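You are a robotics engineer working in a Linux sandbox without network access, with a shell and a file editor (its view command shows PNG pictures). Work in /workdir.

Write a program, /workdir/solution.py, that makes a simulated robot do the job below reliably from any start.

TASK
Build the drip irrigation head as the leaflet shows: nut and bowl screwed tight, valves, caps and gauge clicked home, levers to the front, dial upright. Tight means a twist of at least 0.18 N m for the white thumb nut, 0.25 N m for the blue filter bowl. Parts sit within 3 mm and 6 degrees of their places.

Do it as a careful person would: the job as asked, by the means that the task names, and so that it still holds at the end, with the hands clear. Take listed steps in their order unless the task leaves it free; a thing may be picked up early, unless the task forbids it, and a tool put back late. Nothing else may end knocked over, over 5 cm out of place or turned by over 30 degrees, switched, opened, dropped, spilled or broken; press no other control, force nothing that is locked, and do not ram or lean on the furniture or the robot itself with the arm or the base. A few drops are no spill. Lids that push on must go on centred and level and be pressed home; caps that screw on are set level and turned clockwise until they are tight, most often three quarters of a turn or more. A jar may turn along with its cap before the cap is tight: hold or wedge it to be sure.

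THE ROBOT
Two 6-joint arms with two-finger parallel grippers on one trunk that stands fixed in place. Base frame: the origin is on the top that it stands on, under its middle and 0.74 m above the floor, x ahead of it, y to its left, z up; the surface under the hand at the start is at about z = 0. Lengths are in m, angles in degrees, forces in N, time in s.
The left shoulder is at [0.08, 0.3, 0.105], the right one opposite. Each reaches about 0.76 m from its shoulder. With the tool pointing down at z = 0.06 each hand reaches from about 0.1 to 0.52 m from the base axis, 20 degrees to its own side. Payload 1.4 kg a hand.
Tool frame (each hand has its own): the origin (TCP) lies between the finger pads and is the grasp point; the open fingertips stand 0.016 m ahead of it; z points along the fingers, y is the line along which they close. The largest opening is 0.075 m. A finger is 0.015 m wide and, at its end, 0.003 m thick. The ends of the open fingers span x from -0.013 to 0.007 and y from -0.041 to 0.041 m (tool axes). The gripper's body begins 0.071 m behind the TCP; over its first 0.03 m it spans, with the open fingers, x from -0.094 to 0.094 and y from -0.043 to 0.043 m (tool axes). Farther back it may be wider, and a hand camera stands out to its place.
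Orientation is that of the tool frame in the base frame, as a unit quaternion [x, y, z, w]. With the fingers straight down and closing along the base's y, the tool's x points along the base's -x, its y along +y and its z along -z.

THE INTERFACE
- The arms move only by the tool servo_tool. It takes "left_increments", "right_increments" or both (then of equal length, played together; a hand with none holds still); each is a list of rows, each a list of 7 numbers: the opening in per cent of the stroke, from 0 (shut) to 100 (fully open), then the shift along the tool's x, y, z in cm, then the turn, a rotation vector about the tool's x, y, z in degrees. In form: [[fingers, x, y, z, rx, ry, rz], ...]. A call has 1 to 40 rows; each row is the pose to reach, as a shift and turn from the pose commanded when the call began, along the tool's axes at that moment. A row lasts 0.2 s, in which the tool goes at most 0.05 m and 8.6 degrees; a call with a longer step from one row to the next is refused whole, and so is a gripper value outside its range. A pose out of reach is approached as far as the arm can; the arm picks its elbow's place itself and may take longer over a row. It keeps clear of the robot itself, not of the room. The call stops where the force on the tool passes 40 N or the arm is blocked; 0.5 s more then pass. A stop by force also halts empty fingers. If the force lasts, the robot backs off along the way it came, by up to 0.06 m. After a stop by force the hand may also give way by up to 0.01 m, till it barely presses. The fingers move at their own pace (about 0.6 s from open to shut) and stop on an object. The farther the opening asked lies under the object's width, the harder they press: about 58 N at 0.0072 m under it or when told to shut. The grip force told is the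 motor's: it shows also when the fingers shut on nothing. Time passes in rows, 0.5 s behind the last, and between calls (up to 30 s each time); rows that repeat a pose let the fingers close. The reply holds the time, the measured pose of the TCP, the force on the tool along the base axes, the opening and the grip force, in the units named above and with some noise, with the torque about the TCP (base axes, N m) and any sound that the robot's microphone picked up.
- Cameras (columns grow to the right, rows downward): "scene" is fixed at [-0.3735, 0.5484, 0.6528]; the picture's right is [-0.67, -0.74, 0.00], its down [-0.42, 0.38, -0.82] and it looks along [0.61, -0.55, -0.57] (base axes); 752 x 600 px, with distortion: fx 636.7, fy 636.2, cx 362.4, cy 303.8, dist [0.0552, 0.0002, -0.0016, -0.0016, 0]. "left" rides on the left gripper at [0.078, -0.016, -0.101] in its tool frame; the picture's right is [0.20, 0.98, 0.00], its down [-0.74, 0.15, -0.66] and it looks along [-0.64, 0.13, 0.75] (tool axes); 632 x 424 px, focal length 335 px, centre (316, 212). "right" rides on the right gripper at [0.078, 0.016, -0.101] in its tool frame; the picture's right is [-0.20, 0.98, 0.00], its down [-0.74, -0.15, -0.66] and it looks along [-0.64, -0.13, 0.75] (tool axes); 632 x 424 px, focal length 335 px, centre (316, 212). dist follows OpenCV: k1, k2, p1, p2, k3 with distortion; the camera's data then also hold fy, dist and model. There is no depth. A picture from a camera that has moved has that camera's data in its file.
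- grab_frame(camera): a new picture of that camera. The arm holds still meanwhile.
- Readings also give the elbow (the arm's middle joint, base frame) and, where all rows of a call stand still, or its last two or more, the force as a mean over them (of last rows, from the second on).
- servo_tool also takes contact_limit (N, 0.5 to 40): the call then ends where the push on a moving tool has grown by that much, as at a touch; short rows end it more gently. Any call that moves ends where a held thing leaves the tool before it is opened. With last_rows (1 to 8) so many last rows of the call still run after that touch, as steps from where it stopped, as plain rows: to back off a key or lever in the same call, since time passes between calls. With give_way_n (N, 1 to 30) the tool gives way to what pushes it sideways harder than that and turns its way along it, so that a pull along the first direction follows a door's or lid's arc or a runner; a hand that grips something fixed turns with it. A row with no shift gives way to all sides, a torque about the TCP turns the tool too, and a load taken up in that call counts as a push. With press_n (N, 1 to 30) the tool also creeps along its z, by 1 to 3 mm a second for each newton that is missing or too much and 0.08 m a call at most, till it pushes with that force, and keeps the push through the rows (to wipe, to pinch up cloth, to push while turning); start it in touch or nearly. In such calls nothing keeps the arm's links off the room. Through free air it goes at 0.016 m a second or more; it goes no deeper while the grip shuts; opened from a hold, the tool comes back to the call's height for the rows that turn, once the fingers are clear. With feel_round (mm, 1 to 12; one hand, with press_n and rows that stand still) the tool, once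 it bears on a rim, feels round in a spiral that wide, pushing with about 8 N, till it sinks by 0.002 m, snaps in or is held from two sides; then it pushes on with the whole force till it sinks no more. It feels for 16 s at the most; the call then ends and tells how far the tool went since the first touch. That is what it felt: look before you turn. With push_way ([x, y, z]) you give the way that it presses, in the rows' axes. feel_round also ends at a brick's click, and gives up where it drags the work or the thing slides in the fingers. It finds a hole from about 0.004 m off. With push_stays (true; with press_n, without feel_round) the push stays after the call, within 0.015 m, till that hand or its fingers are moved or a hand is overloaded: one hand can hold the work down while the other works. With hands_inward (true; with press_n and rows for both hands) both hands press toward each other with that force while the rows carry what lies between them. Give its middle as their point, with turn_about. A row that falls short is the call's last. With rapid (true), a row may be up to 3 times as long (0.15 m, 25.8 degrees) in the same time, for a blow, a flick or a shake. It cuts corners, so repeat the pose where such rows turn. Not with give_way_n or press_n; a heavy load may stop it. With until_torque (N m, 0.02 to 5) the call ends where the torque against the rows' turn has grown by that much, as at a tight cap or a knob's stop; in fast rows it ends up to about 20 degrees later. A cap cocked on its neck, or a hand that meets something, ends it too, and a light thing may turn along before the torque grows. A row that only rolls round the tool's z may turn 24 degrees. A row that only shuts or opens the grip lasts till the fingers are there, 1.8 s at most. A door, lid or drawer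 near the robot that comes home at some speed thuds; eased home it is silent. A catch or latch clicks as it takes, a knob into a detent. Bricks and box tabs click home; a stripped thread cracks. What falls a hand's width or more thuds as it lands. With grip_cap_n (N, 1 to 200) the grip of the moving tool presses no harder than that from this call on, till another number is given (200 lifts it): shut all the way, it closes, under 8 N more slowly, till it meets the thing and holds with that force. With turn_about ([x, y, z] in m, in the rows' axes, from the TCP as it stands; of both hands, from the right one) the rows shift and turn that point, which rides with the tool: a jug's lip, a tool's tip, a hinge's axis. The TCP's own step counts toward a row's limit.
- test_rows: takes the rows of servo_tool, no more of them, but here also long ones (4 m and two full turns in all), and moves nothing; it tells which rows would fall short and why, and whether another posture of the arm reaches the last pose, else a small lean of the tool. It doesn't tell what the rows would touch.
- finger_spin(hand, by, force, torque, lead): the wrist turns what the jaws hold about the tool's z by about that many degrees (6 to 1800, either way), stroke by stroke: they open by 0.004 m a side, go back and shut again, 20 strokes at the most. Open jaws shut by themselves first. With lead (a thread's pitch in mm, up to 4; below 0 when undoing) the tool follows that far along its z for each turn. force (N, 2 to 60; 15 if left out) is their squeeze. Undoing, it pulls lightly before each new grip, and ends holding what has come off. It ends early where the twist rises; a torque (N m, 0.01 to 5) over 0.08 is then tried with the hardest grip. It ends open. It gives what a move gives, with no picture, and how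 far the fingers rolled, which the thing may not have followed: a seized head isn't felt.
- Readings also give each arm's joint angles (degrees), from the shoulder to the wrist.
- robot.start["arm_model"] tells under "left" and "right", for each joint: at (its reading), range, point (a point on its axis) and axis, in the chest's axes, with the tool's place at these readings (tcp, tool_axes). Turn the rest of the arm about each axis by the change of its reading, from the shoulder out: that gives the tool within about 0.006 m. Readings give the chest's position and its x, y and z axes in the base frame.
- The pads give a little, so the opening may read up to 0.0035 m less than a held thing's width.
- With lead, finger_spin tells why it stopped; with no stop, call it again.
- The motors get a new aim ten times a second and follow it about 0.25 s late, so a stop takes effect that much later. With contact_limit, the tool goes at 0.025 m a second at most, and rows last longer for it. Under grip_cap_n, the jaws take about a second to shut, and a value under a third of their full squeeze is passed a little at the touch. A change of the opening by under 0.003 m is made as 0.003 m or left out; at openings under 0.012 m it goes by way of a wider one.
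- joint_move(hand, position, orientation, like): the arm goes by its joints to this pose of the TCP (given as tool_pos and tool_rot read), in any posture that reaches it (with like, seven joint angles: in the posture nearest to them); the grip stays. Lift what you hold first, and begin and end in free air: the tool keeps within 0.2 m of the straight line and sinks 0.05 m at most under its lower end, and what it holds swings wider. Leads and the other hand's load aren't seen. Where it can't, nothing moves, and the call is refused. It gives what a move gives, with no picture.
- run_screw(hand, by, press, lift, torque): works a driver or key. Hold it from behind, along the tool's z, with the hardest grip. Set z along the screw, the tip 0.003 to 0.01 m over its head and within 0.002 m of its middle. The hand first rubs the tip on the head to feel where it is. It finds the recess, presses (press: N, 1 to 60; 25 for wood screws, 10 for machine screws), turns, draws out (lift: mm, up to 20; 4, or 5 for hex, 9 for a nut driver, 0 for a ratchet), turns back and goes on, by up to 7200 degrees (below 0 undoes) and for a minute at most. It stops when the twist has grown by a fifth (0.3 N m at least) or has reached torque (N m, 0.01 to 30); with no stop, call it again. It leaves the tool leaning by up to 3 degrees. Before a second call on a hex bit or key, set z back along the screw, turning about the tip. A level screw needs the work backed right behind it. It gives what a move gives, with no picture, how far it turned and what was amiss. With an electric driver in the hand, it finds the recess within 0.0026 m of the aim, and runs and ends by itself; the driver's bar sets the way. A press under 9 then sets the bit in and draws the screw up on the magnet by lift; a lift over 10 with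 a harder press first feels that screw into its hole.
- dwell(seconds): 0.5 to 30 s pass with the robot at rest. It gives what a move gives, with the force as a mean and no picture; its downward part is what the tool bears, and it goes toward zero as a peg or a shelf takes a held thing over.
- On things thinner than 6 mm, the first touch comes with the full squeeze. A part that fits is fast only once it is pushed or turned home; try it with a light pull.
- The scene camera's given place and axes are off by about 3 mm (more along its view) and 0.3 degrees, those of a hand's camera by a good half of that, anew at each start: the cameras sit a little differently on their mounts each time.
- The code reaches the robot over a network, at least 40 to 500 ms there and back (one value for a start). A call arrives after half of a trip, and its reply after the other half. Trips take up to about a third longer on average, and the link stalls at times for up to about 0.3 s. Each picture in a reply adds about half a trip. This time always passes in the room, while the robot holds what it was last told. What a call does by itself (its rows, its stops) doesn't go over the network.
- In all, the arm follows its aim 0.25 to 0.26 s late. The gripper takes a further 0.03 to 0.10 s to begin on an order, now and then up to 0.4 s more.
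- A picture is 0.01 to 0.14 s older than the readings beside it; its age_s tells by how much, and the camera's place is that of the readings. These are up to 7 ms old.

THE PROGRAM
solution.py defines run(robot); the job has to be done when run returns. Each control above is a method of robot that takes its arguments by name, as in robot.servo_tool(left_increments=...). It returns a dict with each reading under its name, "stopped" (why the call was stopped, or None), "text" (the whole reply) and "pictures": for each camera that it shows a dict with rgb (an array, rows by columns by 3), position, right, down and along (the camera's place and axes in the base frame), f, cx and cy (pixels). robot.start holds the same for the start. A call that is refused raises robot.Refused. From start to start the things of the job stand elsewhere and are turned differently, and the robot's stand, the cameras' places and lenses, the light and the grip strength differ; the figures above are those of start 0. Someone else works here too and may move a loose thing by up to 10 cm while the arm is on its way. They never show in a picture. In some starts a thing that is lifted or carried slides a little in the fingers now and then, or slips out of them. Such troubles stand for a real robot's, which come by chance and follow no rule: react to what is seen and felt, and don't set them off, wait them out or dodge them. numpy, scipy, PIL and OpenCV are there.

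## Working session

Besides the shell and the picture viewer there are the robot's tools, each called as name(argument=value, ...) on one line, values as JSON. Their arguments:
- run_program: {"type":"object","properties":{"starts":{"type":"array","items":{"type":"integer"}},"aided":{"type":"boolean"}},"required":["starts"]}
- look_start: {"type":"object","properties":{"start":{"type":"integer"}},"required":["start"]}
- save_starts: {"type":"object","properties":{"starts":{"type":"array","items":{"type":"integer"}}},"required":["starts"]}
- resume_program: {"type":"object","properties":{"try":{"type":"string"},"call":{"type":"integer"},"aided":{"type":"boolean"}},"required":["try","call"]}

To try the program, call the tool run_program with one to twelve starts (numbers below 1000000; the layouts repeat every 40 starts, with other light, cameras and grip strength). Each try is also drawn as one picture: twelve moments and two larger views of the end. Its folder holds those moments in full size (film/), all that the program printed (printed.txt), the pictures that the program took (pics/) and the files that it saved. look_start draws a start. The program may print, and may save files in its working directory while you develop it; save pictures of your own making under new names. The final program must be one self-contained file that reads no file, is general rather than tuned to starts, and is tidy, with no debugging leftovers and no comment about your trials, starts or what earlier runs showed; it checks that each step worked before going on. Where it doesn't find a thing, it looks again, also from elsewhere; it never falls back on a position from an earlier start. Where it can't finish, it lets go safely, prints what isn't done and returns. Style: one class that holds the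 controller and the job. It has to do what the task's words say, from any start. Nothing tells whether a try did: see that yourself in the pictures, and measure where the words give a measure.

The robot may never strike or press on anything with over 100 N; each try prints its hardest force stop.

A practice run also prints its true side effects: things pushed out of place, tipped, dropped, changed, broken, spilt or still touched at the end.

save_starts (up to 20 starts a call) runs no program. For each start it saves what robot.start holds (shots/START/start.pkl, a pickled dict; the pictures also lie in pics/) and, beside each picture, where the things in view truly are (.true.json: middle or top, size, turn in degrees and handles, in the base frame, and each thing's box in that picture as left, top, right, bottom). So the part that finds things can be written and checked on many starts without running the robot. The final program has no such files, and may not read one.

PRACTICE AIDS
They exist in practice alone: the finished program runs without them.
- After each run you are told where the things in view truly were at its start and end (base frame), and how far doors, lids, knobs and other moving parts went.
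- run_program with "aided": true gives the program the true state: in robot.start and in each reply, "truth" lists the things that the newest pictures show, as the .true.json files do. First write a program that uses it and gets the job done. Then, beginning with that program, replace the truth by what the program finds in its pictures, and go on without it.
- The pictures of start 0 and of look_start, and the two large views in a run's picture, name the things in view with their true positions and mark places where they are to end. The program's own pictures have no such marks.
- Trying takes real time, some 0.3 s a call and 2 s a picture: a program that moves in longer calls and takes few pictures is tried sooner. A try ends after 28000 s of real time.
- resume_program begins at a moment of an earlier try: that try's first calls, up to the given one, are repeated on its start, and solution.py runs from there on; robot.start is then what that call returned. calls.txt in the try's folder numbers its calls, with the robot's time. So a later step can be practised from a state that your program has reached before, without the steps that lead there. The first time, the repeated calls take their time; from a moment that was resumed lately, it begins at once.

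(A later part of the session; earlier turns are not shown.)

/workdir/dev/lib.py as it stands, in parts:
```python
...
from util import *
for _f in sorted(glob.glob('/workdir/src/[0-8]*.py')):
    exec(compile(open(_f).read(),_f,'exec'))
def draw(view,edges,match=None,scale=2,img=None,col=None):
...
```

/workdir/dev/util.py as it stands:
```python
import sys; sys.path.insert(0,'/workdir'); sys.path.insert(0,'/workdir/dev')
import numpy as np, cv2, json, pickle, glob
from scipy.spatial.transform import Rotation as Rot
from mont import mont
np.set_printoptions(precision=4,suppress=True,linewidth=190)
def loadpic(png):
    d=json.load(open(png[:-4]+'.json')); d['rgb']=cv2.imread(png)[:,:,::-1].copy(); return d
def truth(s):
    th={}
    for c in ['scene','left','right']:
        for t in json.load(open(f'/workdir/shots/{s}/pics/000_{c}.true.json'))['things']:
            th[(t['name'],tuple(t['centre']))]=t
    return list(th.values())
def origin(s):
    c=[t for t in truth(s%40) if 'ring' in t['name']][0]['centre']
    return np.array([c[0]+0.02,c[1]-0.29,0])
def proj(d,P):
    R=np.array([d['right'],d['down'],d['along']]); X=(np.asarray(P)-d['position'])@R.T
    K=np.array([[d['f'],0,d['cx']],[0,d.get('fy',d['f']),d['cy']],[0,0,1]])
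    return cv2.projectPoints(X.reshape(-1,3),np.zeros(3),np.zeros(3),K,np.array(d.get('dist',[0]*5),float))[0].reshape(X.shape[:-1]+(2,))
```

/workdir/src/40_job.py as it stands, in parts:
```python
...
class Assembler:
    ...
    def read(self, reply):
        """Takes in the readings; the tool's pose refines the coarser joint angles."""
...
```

```bash
cd /workdir; python3 - <<'E'
s=open('dev/lib.py').read()
s=s.replace('''for _f in sorted(glob.glob('/workdir/src/[0-8]*.py')):
    exec(compile(open(_f).read(),_f,'exec'))''','''_src=''.join(open(_f).read() for _f in sorted(glob.glob('/workdir/src/[0-8]*.py')))
_all='/tmp/all_%d.py'%(hash(_src)%7 if 0 else 0); open(_all,'w').write(_src)
exec(compile(_src,_all,'exec'))''')
open('dev/lib.py','w').write(s)
E
cd dev; OMP_NUM_THREADS=1 python3 plan_test.py 10
```

```text
ring left lean 0 -> 0 cost 1.5 [ 0.27  -0.035  0.068]
pack left lean 15 -> 15 cost 2.1 [ 0.27  -0.035  0.072]
pack left lean 15 -> 15 cost 2.1 [ 0.27  -0.035  0.086]
pack right lean 10 -> 10 cost 3.4 [ 0.27  -0.035  0.1  ]
pack right lean 20 -> 20 cost 3.7 [ 0.27  -0.035  0.114]
nut left lean 15 -> 15 cost 2.5 [ 0.27  -0.035  0.135]
bowl left lean 46 -> 45 cost 4.3 [ 0.27  -0.035  0.065]
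gaug right lean 45 -> 45 cost 16.5 [ 0.249 -0.524  0.024]
gaug right lean 45 -> 45 cost 7.8 [ 0.27  -0.12   0.046]
gaug right lean 5 -> 5 cost 0.8 [ 0.27  -0.12   0.046]
cap right lean 15 -> 15 cost 3.3 [ 0.27  -0.035  0.158]
red right lean 0 -> 0 cost 0.6 [ 0.27  -0.19   0.046]
blue right lean 0 -> 0 cost 0.5 [ 0.27  -0.242  0.046]
yell right lean 0 -> 0 cost 0.7 [ 0.27  -0.294  0.046]
gree right lean 0 -> 0 cost 0.5 [ 0.27  -0.346  0.046]
head right lean 0 -> 0 cost 0.7 [ 0.27  -0.19   0.101]
head right lean 0 -> 0 cost 0.7 [ 0.27  -0.242  0.101]
head right lean 40 -> 50 cost 7.5 [ 0.27  -0.294  0.101]
head right lean 0 -> 0 cost 0.2 [ 0.27  -0.294  0.101]
10 16 gaug:RlRsR(16) head:RsR(7) 5s
```

```bash
cd /workdir/dev; (OMP_NUM_THREADS=1 python3 plan_test.py $(seq 0 19) > /tmp/p1.txt 2>&1) & OMP_NUM_THREADS=1 python3 plan_test.py $(seq 20 39) > /tmp/p2.txt 2>&1; wait; cat /tmp/p1.txt /tmp/p2.txt
```

```text
0 16 bowl:FAIL(t91 at [0.4  0.33])(inf) 5s
1 16 head:RsR(8) 5s
/tmp/all_0.py:1677: RuntimeWarning: invalid value encountered in scalar subtract
  if total.min() - first.min() < 9:
2 16 head:RsR(7) head:FAIL(t90 at [ 0.18 -0.23])(inf) 6s
3 16  4s
4 16 gaug:FAIL(t90 at [ 0.38 -0.04])(inf) 5s
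5 16 head:RsR(8) head:RsR(8) 5s
6 16 head:RsR(7) head:RsR(7) 5s
7 16 head:RsR(7) head:RsR(8) 4s
8 16 head:RsR(7) 5s
9 16 head:RsR(7) 5s
10 16 gaug:RlRsR(16) head:RsR(7) 6s
11 15 head:RsR(7) head:RsR(8) 5s
12 16 head:RsR(9) 6s
13 16  6s
14 16 head:RsR(8) 4s
15 16 pack:RbL(12) gaug:LsL(9) head:LsL(8) 6s
16 16 head:LsL(8) head:LsL(9) head:RsL(9) 4s
17 16 bowl:FAIL(t91 at [0.44 0.26])(inf) gaug:LlLsL(16) head:RsR(8) 6s
18 16 gaug:LsL(6) head:LsL(8) head:FAIL(t90 at [ 0.31 -0.03])(inf) 4s
19 15 yell:FAIL(t90 at [ 0.3  -0.13])(inf) head:LsL(9) 5s
20 16 head:LsL(11) head:LsL(12) 7s
21 16 head:RsR(8) head:RsR(8) 6s
22 15 head:RsR(8) head:LsR(17) 5s
23 16 head:RsR(8) head:RsR(9) head:LsR(15) 7s
24 16 gaug:LsL(8) head:LsL(11) 5s
25 16 head:RsR(7) 5s
26 16 bowl:FAIL(t91 at [ 0.44 -0.07])(inf) 4s
27 16 bowl:FAIL(t91 at [0.4  0.33])(inf) gree:FAIL(t90 at [ 0.31 -0.16])(inf) 5s
/tmp/all_0.py:1677: RuntimeWarning: invalid value encountered in scalar subtract
  if total.min() - first.min() < 9:
28 15 head:FAIL(t90 at [ 0.13 -0.34])(inf) 6s
29 16 bowl:FAIL(t91 at [0.43 0.24])(inf) head:RsR(8) head:RsR(8) head:FAIL(t90 at [ 0.23 -0.35])(inf) 5s
30 16 bowl:LbL(12) 6s
31 16  4s
32 16 head:RsR(7) 5s
33 16 bowl:LbL(8) gaug:LsL(9) head:RsR(8) 5s
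34 16 bowl:FAIL(t91 at [0.48 0.12])(inf) head:RsR(8) head:RsR(8) 4s
35 16 bowl:R(10) head:RsR(8) 5s
36 16 head:RsR(8) head:FAIL(t90 at [ 0.18 -0.25])(inf) 6s
37 16 head:RsR(7) 4s
38 16 bowl:FAIL(t91 at [0.41 0.13])(inf) head:FAIL(t90 at [ 0.15 -0.27])(inf) head:FAIL(t90 at [ 0.18 -0.44])(inf) 7s
39 16 bowl:FAIL(t91 at [0.4  0.33])(inf) head:RsR(8) 5s
```

```bash
cd /workdir && ls -la . src dev runs | head -120 && wc -l src/*.py
```

```text
.:
total 116
drwxr-xr-x  9 agent agent  4096 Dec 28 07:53 .
drwxr-xr-x 22 root  root   4096 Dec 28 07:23 ..
drwxr-xr-x  3 agent agent  4096 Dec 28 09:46 dev
-rw-r--r--  1 agent agent  1954 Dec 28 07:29 kin.py
-rw-r--r--  1 agent agent   771 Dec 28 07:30 mont.py
drwxr-xr-x  2 agent agent  4096 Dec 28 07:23 pics
drwxr-xr-x 49 agent agent  4096 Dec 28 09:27 runs
drwxr-xr-x 42 agent agent  4096 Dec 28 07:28 shots
-rw-r--r--  1 agent agent 65416 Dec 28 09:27 solution.py
drwxr-xr-x  2 agent agent  4096 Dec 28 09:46 src
drwxr-xr-x  3 agent agent  4096 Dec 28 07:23 start0
-rw-r--r--  1 agent agent   764 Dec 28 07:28 tab.py
drwxr-xr-x  2 agent agent  4096 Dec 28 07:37 v

dev:
total 684
drwxr-xr-x 3 agent agent   4096 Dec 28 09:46 .
drwxr-xr-x 9 agent agent   4096 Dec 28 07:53 ..
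-rw-r--r-- 1 agent agent   2342 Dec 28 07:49 D1.pkl
-rw-r--r-- 1 agent agent   2449 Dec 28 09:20 D2.pkl
-rw-r--r-- 1 agent agent    743 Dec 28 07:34 an1.py
-rw-r--r-- 1 agent agent   2481 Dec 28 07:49 an2.py
-rw-r--r-- 1 agent agent   3331 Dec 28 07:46 ba.py
-rw-r--r-- 1 agent agent   7647 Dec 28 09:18 ba2.py
-rw-r--r-- 1 agent agent   2024 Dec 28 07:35 base0.py
-rw-r--r-- 1 agent agent    873 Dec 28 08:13 build.py
-rw-r--r-- 1 agent agent   1225 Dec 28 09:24 crop.py
-rw-r--r-- 1 agent agent   1283 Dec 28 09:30 data.py
-rw-r--r-- 1 agent agent   2780 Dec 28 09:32 det.py
-rw-r--r-- 1 agent agent   1306 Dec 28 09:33 detpic.py
-rw-r--r-- 1 agent agent   4127 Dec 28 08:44 e10.py
-rw-r--r-- 1 agent agent    241 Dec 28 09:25 e11.py
-rw-r--r-- 1 agent agent   1099 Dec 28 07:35 e2.py
-rw-r--r-- 1 agent agent   1229 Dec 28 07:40 e3.py
-rw-r--r-- 1 agent agent   1500 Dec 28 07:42 e4.py
-rw-r--r-- 1 agent agent   1297 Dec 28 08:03 e5.py
-rw-r--r-- 1 agent agent   1333 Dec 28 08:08 e6.py
-rw-r--r-- 1 agent agent   2976 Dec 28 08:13 e7.py
-rw-r--r-- 1 agent agent   1873 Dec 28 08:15 e8.py
-rw-r--r-- 1 agent agent   7799 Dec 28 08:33 e9.py
-rw-r--r-- 1 agent agent   5149 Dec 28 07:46 geo.py
-rw-r--r-- 1 agent agent 527521 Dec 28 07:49 items1.pkl
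-rw-r--r-- 1 agent agent   1301 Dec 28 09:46 lib.py
-rw-r--r-- 1 agent agent    975 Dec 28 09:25 logger.py
-rw-r--r-- 1 agent agent    100 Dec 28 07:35 mk0.sh
-rw-r--r-- 1 agent agent   2577 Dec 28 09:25 old_tail.txt
-rw-r--r-- 1 agent agent   1576 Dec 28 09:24 ov.py
-rw-r--r-- 1 agent agent   2703 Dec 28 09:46 plan_test.py
-rw-r--r-- 1 agent agent   1107 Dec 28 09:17 show.py
drwxr-xr-x 2 agent agent   4096 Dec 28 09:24 src_old
-rw-r--r-- 1 agent agent    747 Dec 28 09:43 t.py
-rw-r--r-- 1 agent agent   1041 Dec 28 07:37 util.py
-rw-r--r-- 1 agent agent   5203 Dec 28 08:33 x_common.py
-rw-r--r-- 1 agent agent   2586 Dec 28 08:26 x_starts.py

runs:
total 196
drwxr-xr-x 49 agent agent 4096 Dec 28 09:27 .
drwxr-xr-x  9 agent agent 4096 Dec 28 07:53 ..
drwxr-xr-x  4 agent agent 4096 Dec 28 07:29 003_start0
drwxr-xr-x  4 agent agent 4096 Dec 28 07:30 004_start0
drwxr-xr-x  4 agent agent 4096 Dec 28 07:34 005_start0
drwxr-xr-x  4 agent agent 4096 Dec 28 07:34 005_start1
drwxr-xr-x  4 agent agent 4096 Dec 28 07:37 006_start0
drwxr-xr-x  4 agent agent 4096 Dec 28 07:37 006_start22
drwxr-xr-x  4 agent agent 4096 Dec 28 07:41 007_start0
drwxr-xr-x  4 agent agent 4096 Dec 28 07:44 008_start10
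drwxr-xr-x  4 agent agent 4096 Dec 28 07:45 008_start19
drwxr-xr-x  4 agent agent 4096 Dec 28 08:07 009_start0
drwxr-xr-x  4 agent agent 4096 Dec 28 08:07 009_start1
drwxr-xr-x  4 agent agent 4096 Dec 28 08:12 010_start0
drwxr-xr-x  4 agent agent 4096 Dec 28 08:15 011_start13
drwxr-xr-x  4 agent agent 4096 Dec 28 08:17 012_start1
drwxr-xr-x  4 agent agent 4096 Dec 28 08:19 013_start1
drwxr-xr-x  4 agent agent 4096 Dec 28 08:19 013_start13
drwxr-xr-x  4 agent agent 4096 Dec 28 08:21 014_start1
drwxr-xr-x  4 agent agent 4096 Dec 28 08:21 014_start13
drwxr-xr-x  4 agent agent 4096 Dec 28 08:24 015_start1
drwxr-xr-x  4 agent agent 4096 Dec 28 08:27 016_start0
drwxr-xr-x  4 agent agent 4096 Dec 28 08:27 016_start2
drwxr-xr-x  4 agent agent 4096 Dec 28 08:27 016_start3
drwxr-xr-x  4 agent agent 4096 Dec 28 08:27 016_start5
drwxr-xr-x  4 agent agent 4096 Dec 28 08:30 017_start0
drwxr-xr-x  4 agent agent 4096 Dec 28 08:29 017_start2
drwxr-xr-x  4 agent agent 4096 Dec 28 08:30 017_start3
drwxr-xr-x  4 agent agent 4096 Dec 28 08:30 017_start5
drwxr-xr-x  4 agent agent 4096 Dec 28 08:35 018_start0
drwxr-xr-x  4 agent agent 4096 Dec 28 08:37 018_start1
drwxr-xr-x  4 agent agent 4096 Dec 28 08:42 018_start13
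drwxr-xr-x  4 agent agent 4096 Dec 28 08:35 018_start5
drwxr-xr-x  4 agent agent 4096 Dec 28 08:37 018_start9
drwxr-xr-x  4 agent agent 4096 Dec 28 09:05 019_start13
drwxr-xr-x  4 agent agent 4096 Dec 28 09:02 019_start23
drwxr-xr-x  4 agent agent 4096 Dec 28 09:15 020_start21
drwxr-xr-x  4 agent agent 4096 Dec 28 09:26 021_start10
drwxr-xr-x  4 agent agent 4096 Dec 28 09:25 021_start15
drwxr-xr-x  4 agent agent 4096 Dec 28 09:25 021_start19
drwxr-xr-x  4 agent agent 4096 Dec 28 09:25 021_start27
drwxr-xr-x  4 agent agent 4096 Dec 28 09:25 021_start39
drwxr-xr-x  4 agent agent 4096 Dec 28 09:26 021_start4
drwxr-xr-x  4 agent agent 4096 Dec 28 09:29 022_start10
drwxr-xr-x  4 agent agent 4096 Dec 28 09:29 022_start15
drwxr-xr-x  4 agent agent 4096 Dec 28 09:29 022_start19
drwxr-xr-x  4 agent agent 4096 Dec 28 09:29 022_start27
drwxr-xr-x  4 agent agent 4096 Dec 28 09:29 022_start39
drwxr-xr-x  4 agent agent 4096 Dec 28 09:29 022_start4

src:
total 112
drwxr-xr-x 2 agent agent  4096 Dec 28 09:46 .
drwxr-xr-x 9 agent agent  4096 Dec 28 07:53 ..
-rw-r--r-- 1 agent agent  2974 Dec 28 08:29 00_head.py
-rw-r--r-- 1 agent agent  9482 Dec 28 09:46 10_models.py
-rw-r--r-- 1 agent agent 14861 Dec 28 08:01 20_vision.py
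-rw-r--r-- 1 agent agent  4003 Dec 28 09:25 25_find.py
-rw-r--r-- 1 agent agent 13130 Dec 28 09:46 26_parts.py
-rw-r--r-- 1 agent agent 10301 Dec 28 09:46 30_arm.py
  102 src/00_head.py
  168 src/10_models.py
  278 src/20_vision.py
   73 src/25_find.py
  231 src/26_parts.py
  189 src/30_arm.py
  514 src/40_job.py
  135 src/50_plan.py
 1690 total
```

```bash
cd /workdir && cat src/00_head.py src/10_models.py
```

```text
"""Builds the drip irrigation head of the leaflet with a two-armed robot."""
from types import SimpleNamespace

import cv2
import numpy as np
from scipy.spatial import ConvexHull
from scipy.spatial.transform import Rotation

MM = 0.001
DEG = np.pi / 180
X, Y, Z = np.eye(3)


# ---------------------------------------------------------------- poses

def turn(vector):
    """Rotation matrix of a rotation vector."""
    return cv2.Rodrigues(np.asarray(vector, float))[0]


def about(axis, angle):
    """Rotation matrices about the axis of that number."""
    result = np.zeros(np.shape(angle) + (3, 3))
    i, j = (axis + 1) % 3, (axis + 2) % 3
    result[..., axis, axis] = 1
    result[..., i, i] = result[..., j, j] = np.cos(angle)
    result[..., j, i] = np.sin(angle)
    result[..., i, j] = -result[..., j, i]
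    return result


def turn_vector(matrix):
    return Rotation.from_matrix(matrix.reshape(-1, 3, 3)).as_rotvec().reshape(matrix.shape[:-1])


def pose(position=(0, 0, 0), axes=np.eye(3)):
    result = np.zeros(np.broadcast_shapes(np.shape(position)[:-1], np.shape(axes)[:-2]) + (4, 4))
    result[..., :3, :3], result[..., :3, 3], result[..., 3, 3] = axes, position, 1
    return result


def inverse(p):
    back = np.swapaxes(p[..., :3, :3], -1, -2)
    return pose(-(back @ p[..., :3, 3:])[..., 0], back)


def apply(p, points):
    if p.ndim == 2:
        return np.asarray(points) @ p[:3, :3].T + p[:3, 3]
    return np.asarray(points) @ np.swapaxes(p[..., :3, :3], -1, -2) + p[..., None, :3, 3]


def shifted(p, shift):
    return pose(p[..., :3, 3] + shift, p[..., :3, :3])


def nudged(p, twist):
    """The pose shifted by twist[:3] and turned about its origin by twist[3:] (base axes)."""
    return pose(p[:3, 3] + twist[:3], turn(twist[3:]) @ p[:3, :3])


def twist_between(start, end):
    turned = turn_vector(end[..., :3, :3] @ np.swapaxes(start[..., :3, :3], -1, -2))
    return np.concatenate([end[..., :3, 3] - start[..., :3, 3], turned], -1)


def motion(pivot, twist):
    """The change of frame that a twist about the pivot makes."""
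    return nudged(pose(pivot), twist) @ pose(-np.asarray(pivot))


def length(v):
    return np.linalg.norm(v, axis=-1)


def unit(v):
    v = np.asarray(v, float)
    return v / (length(v)[..., None] + 1e-12)


def angle_between(a, b):
    return np.arctan2(length(np.cross(a, b)), (np.asarray(a) * b).sum(-1))


def wrap(angle, period=2 * np.pi):
    return (angle + period / 2) % period - period / 2


def heading(angle):
    return about(2, angle)[..., 0]


def spread(*sigmas):
    return np.diag(np.square(np.concatenate([np.atleast_1d(s) for s in sigmas]).astype(float)))


def spread_at(covariance, frame, point):
    """A twist's covariance, given about a frame's origin in its axes, as it is about the point in base axes."""
    change = np.kron(np.eye(2), frame[:3, :3])
    change[:3, 3:] = np.cross(frame[:3, :3], point - frame[:3, 3], axis=0)
    return change @ covariance @ change.T


# ---------------------------------------------------------------- shapes (in mm)

COLOURS = {"bench": (185, 172, 140), "orange": (225, 128, 48), "rubber": (165, 62, 45), "wood": (180, 132, 80),
           "grey": (82, 82, 85), "black": (45, 44, 44), "white": (215, 210, 200), "steel": (150, 150, 155),
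           "red": (185, 50, 45), "blue": (48, 88, 175), "yellow": (205, 165, 45), "green": (42, 122, 55),
           "bowl": (75, 120, 175), "brass": (170, 135, 60)}
SOLID = np.dtype([("centre", float, 3), ("axes", float, (3, 3)), ("half", float, 3), ("round", bool),
                  ("bore", float), ("colour", float, 3), ("shiny", bool), ("traced", bool)])


def rod(span, radius, colour, at=(0, 0), bore=0.0, axis=2, traced=True):
    """A cylinder along an axis; at holds its place along the two axes that follow."""
    axes = np.roll(np.eye(3), (axis + 1) % 3, 0)
    centre = axes @ [at[0], at[1], np.mean(span)] * MM
    half = np.array([radius, radius, (span[1] - span[0]) / 2]) * MM
    return np.array([(centre, axes, half, True, bore * MM, COLOURS[colour], colour == "steel", traced)], SOLID)


def block(xs, ys, zs, colour, traced=True):
    spans = np.array([xs, ys, zs], float) * MM
    half = np.abs(spans[:, 1] - spans[:, 0]) / 2
    return np.array([(spans.mean(1), np.eye(3), half, False, 0, COLOURS[colour], colour == "steel", traced)], SOLID)


def joined(*shapes):
    return np.concatenate(shapes) if shapes else np.zeros(0, SOLID)


def placed(shape, p):
    result = shape.copy()
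    result["centre"] = apply(p, shape["centre"])
    result["axes"] = p[:3, :3] @ shape["axes"]
    return result



def beam(start, end, radius, colour="black"):
    """A cylinder between two points that are given in metres."""
    way = unit(end - start)
    across = unit(np.cross(way, [0.6, 0.48, 0.64]))
    shape = rod((0, length(end - start) / MM), radius, colour, traced=False)
    return placed(shape, pose(start, np.c_[across, np.cross(way, across), way]))


def distance_to(solids, points, limit=0.09):
    """Distance from each point to the nearest solid, told exactly up to the limit."""
    result = np.full(len(points), limit)
    if not len(points):
        return result
    extent = np.einsum("nij,nj->ni", np.abs(solids["axes"]), solids["half"]) + limit
    low, high = solids["centre"] - extent, solids["centre"] + extent
    x, y, z = np.ascontiguousarray(points.T)
    for k in np.nonzero(((low < points.max(0)) & (high > points.min(0))).all(1))[0]:
        near = np.nonzero((z < high[k, 2]) & (x > low[k, 0]) & (x < high[k, 0]) & (y > low[k, 1]) & (y < high[k, 1]))[0]
        local = np.abs((points[near] - solids["centre"][k]) @ solids["axes"][k])
        if solids["round"][k]:
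            local[:, 0], local[:, 1] = np.hypot(local[:, 0], local[:, 1]), 0
        beyond = local - solids["half"][k]
        result[near] = np.minimum(result[near], length(np.maximum(beyond, 0)) + np.minimum(beyond.max(1), 0))
    return result


# The manifold's middle is the origin of the fixtures, and the middle of its foot that of a part.
FILTER_Y, GAUGE_Y = 135, 50
SOCKET_Y = {"red": -20, "blue": -72, "yellow": -124, "green": -176}
RACK_HOLES = np.array([[130, y, 8] for y in (-45, -125, -190, -255, -320)]) * MM
RING_STAND = np.array([-20, 290, 12]) * MM
BENCH_TOP = np.array([[-360, -585], [500, 585]]) * MM
FIXTURES = joined(
    block((-44.2, 44.2), (-219.5, 219.5), (0, 7.1), "steel"),
    rod((-196.8, 190.7), 14, "grey", (24, 0), axis=1),
    rod((190.7, 215.1), 16.2, "blue", (24, 0), axis=1),
    rod((-212.9, -196.8), 16.1, "grey", (24, 0), axis=1),
    rod((7.1, 48.4), 31.9, "grey", (0, FILTER_Y)),
    rod((48.4, 70), 24.4, "grey", (0, FILTER_Y)),
    rod((70, 124.5), 7.7, "black", (0, FILTER_Y)),
    rod((124.5, 137.3), 3.8, "black", (0, FILTER_Y)),
    rod((30, 56.6), 12, "grey", (0, GAUGE_Y), 6.5),
    *[rod((30, 41.4), 12, "grey", (0, y)) for y in SOCKET_Y.values()],
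    *[rod((41.4, 57), 12.3, colour, (0, y), 6.5) for colour, y in SOCKET_Y.items()],
    *[block((13.2 * side, 23 * side), (y - 5, y + 5), (7.1, 28.8), "black") for side in (-1, 1) for y in (87, -46, -150)],
    block((114, 146), (-340.3, -19.7), (0, 21.3), "wood"),
    block((118.6, 141.4), (-19.7, 1.2), (0, 2.8), "steel"),
    block((118.6, 141.4), (-361.2, -340.3), (0, 2.8), "steel"),
    rod((0, 10.6), 27, "wood", (-20, 290)),
    rod((10.6, 15.9), 21.2, "wood", (-20, 290)),
    block((-31.4, -8.6), (242.5, 337.5), (0, 2.8), "steel"))


def lowest_point(shape):
    """Height of the shape's lowest point."""
    slope = np.abs(shape["axes"][:, 2]) * shape["half"]
    reach = np.where(shape["round"], length(slope[:, :2]) + slope[:, 2], slope.sum(1))
    return (shape["centre"][:, 2] - reach).min()


def part_kind(name, colour, shape, height, width, grip, free, rests, turns=0, squeeze=200, rolls=(0,), racked=False):
    """A kind of part, known by its colour.

    It is gripped across its width at the height grip, and the fingertips may go where its height lies within
    free. It rests on the bench at the tilts given and looks the same in so many turns about its axis (0 for any).
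    """
    resting = []
    for tilt in rests:
        for roll in rolls if tilt % 180 else (0,):
            p = pose(axes=about(1, tilt * DEG) @ about(2, roll * DEG)) @ pose([0, 0, -height / 2 * MM])
            resting.append(shifted(p, -lowest_point(placed(shape, p)) * Z))
    return SimpleNamespace(name=name, colour=colour, shape=shape, height=height * MM, width=width * MM, grip=grip * MM,
                           free=np.array(free) * MM, rests=resting, turns=turns, squeeze=squeeze, racked=racked,
                           middle=np.array([0, 0, height / 2]) * MM)


def valve_kind(colour):
    shape = joined(rod((0, 14.2), 6.1, "black"), rod((14.2, 39.4), 11.1, "black"), rod((39.4, 54.9), 11.2, colour),
                   rod((54.9, 66.3), 5.6, "black"), rod((-17.1, -5), 7.5, colour, (0, 26.3), axis=0),
                   block((-26.1, -17.1), (-2.1, 2.1), (16.3, 37.8), colour))
    return part_kind(colour + " valve", colour, shape, 68, 23, 47, (39, 90), (90, 0), turns=1,
                     rolls=(-100, 0, 100), racked=True)


RING = part_kind("ring", "rubber", rod((0, 5.5), 29.4, "rubber", bore=24.9), 6, 4.5, 4, (-3, 6), (0,))
PACK = part_kind("pack", "orange", rod((0, 13.2), 20.8, "orange", bore=8.4), 14, 42, 8, (0, 14), (0, 90), squeeze=20)
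NUT = part_kind("nut", "white", rod((0, 14), 18, "white", bore=3.9), 15, 36, 8, (0, 15), (0, 90), squeeze=35)
CAP = part_kind("cap", "white", joined(rod((0, 11), 11.4, "white", bore=6.5), rod((11, 16.5), 11.4, "white")),
                18, 23, 9, (0, 18), (0, 90, 180))
BOWL = part_kind("bowl", "bowl", joined(rod((0, 22.3), 29.2, "black", bore=25), rod((22.3, 94.6), 28.2, "bowl"),
                                        rod((94.6, 97.1), 28.2, "black"), rod((97.1, 109.4), 6.7, "black")),
                 111, 57, 66, (0, 111), (0, 90.7))
GAUGE = part_kind("gauge", "black", joined(rod((0, 13.2), 6.2, "brass"), rod((13.2, 27.2), 9, "brass"),
                                           rod((27.2, 43.4), 23.6, "black"), rod((43.4, 43.8), 21.7, "white")),
                  44, 48, 35, (14, 44), (0, 57, 90, 180), turns=1, racked=True)
HEAD = part_kind("head", "black", joined(rod((0, 13), 12.6, "black", bore=6.5), rod((13, 20.8), 12.6, "black"),
                                         *[rod((20.8, 31), 1.7, "black", (x, y)) for x in (-5.5, 5.5) for y in (-5.5, 5.5)]),
                 32, 26, 11, (0, 32), (0, 90, 180), turns=4)
VALVES = {colour: valve_kind(colour) for colour in SOCKET_Y}
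KINDS = (BOWL, *VALVES.values(), RING, PACK, GAUGE, HEAD, NUT, CAP)

MAST = joined(rod((0, 50), 52, "steel", traced=False), rod((50, 100), 40, "black", traced=False),
              beam(np.array([0, 0, 0.07]), np.array([-0.3, 0, 0.75]), 30))
ARM_FOOT = joined(rod((0, 150), 46, "black", (8, 0), traced=False), block((-42, 42), (-104, 104), (0, 8), "black", False))
HAND = joined(block((-95, 10), (-70, 70), (-100, -55), "black", False), block((-45, 10), (-55, 55), (-55, 18), "black", False),
              rod((-170, -100), 42, "black", (-44, 0), traced=False), block((10, 102), (-38, 38), (-126, -84), "black", False))

LEAFLET_LEAN = pose(axes=about(1, 28 * DEG))
LEAFLET = joined(placed(block((-3, 12), (-213, 213), (0, 302), "white", False), LEAFLET_LEAN),
                 block((120, 195), (-213, 213), (0, 215), "white", False),
                 block((5, 195), (-213, 213), (0, 10), "white", False))
LEAFLET_PRINT = (" .+...++.........+...       ",
                 " ...  ...... ..  ....       ",
                 ".     ..    ...    ++     ..",
                 "                            ",
                 "          +                 ",
                 " ##++.    +                 ",
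                 "   ..+. .+#..  .+..    +.   ",
                 "      ....++++   .. .  .. . ",
                 ".    .++  .+.... ....     # ",
                 " ..                         ",
                 " ..      .     + .+.  . ... ",
                 " +.      ...  .#+... +#++.. ",
                 " ..+++. .#+..    ..+   ..+. ",
                 "     ..  ...+.......        ",
                 "    #         .. .          ",
                 "   .#  .      ............. ",
                 "   ##++++++   +####+####### ",
                 "  .########   +############ ",
                 "     ..+###+  ............  ",
                 "... ........................")
```

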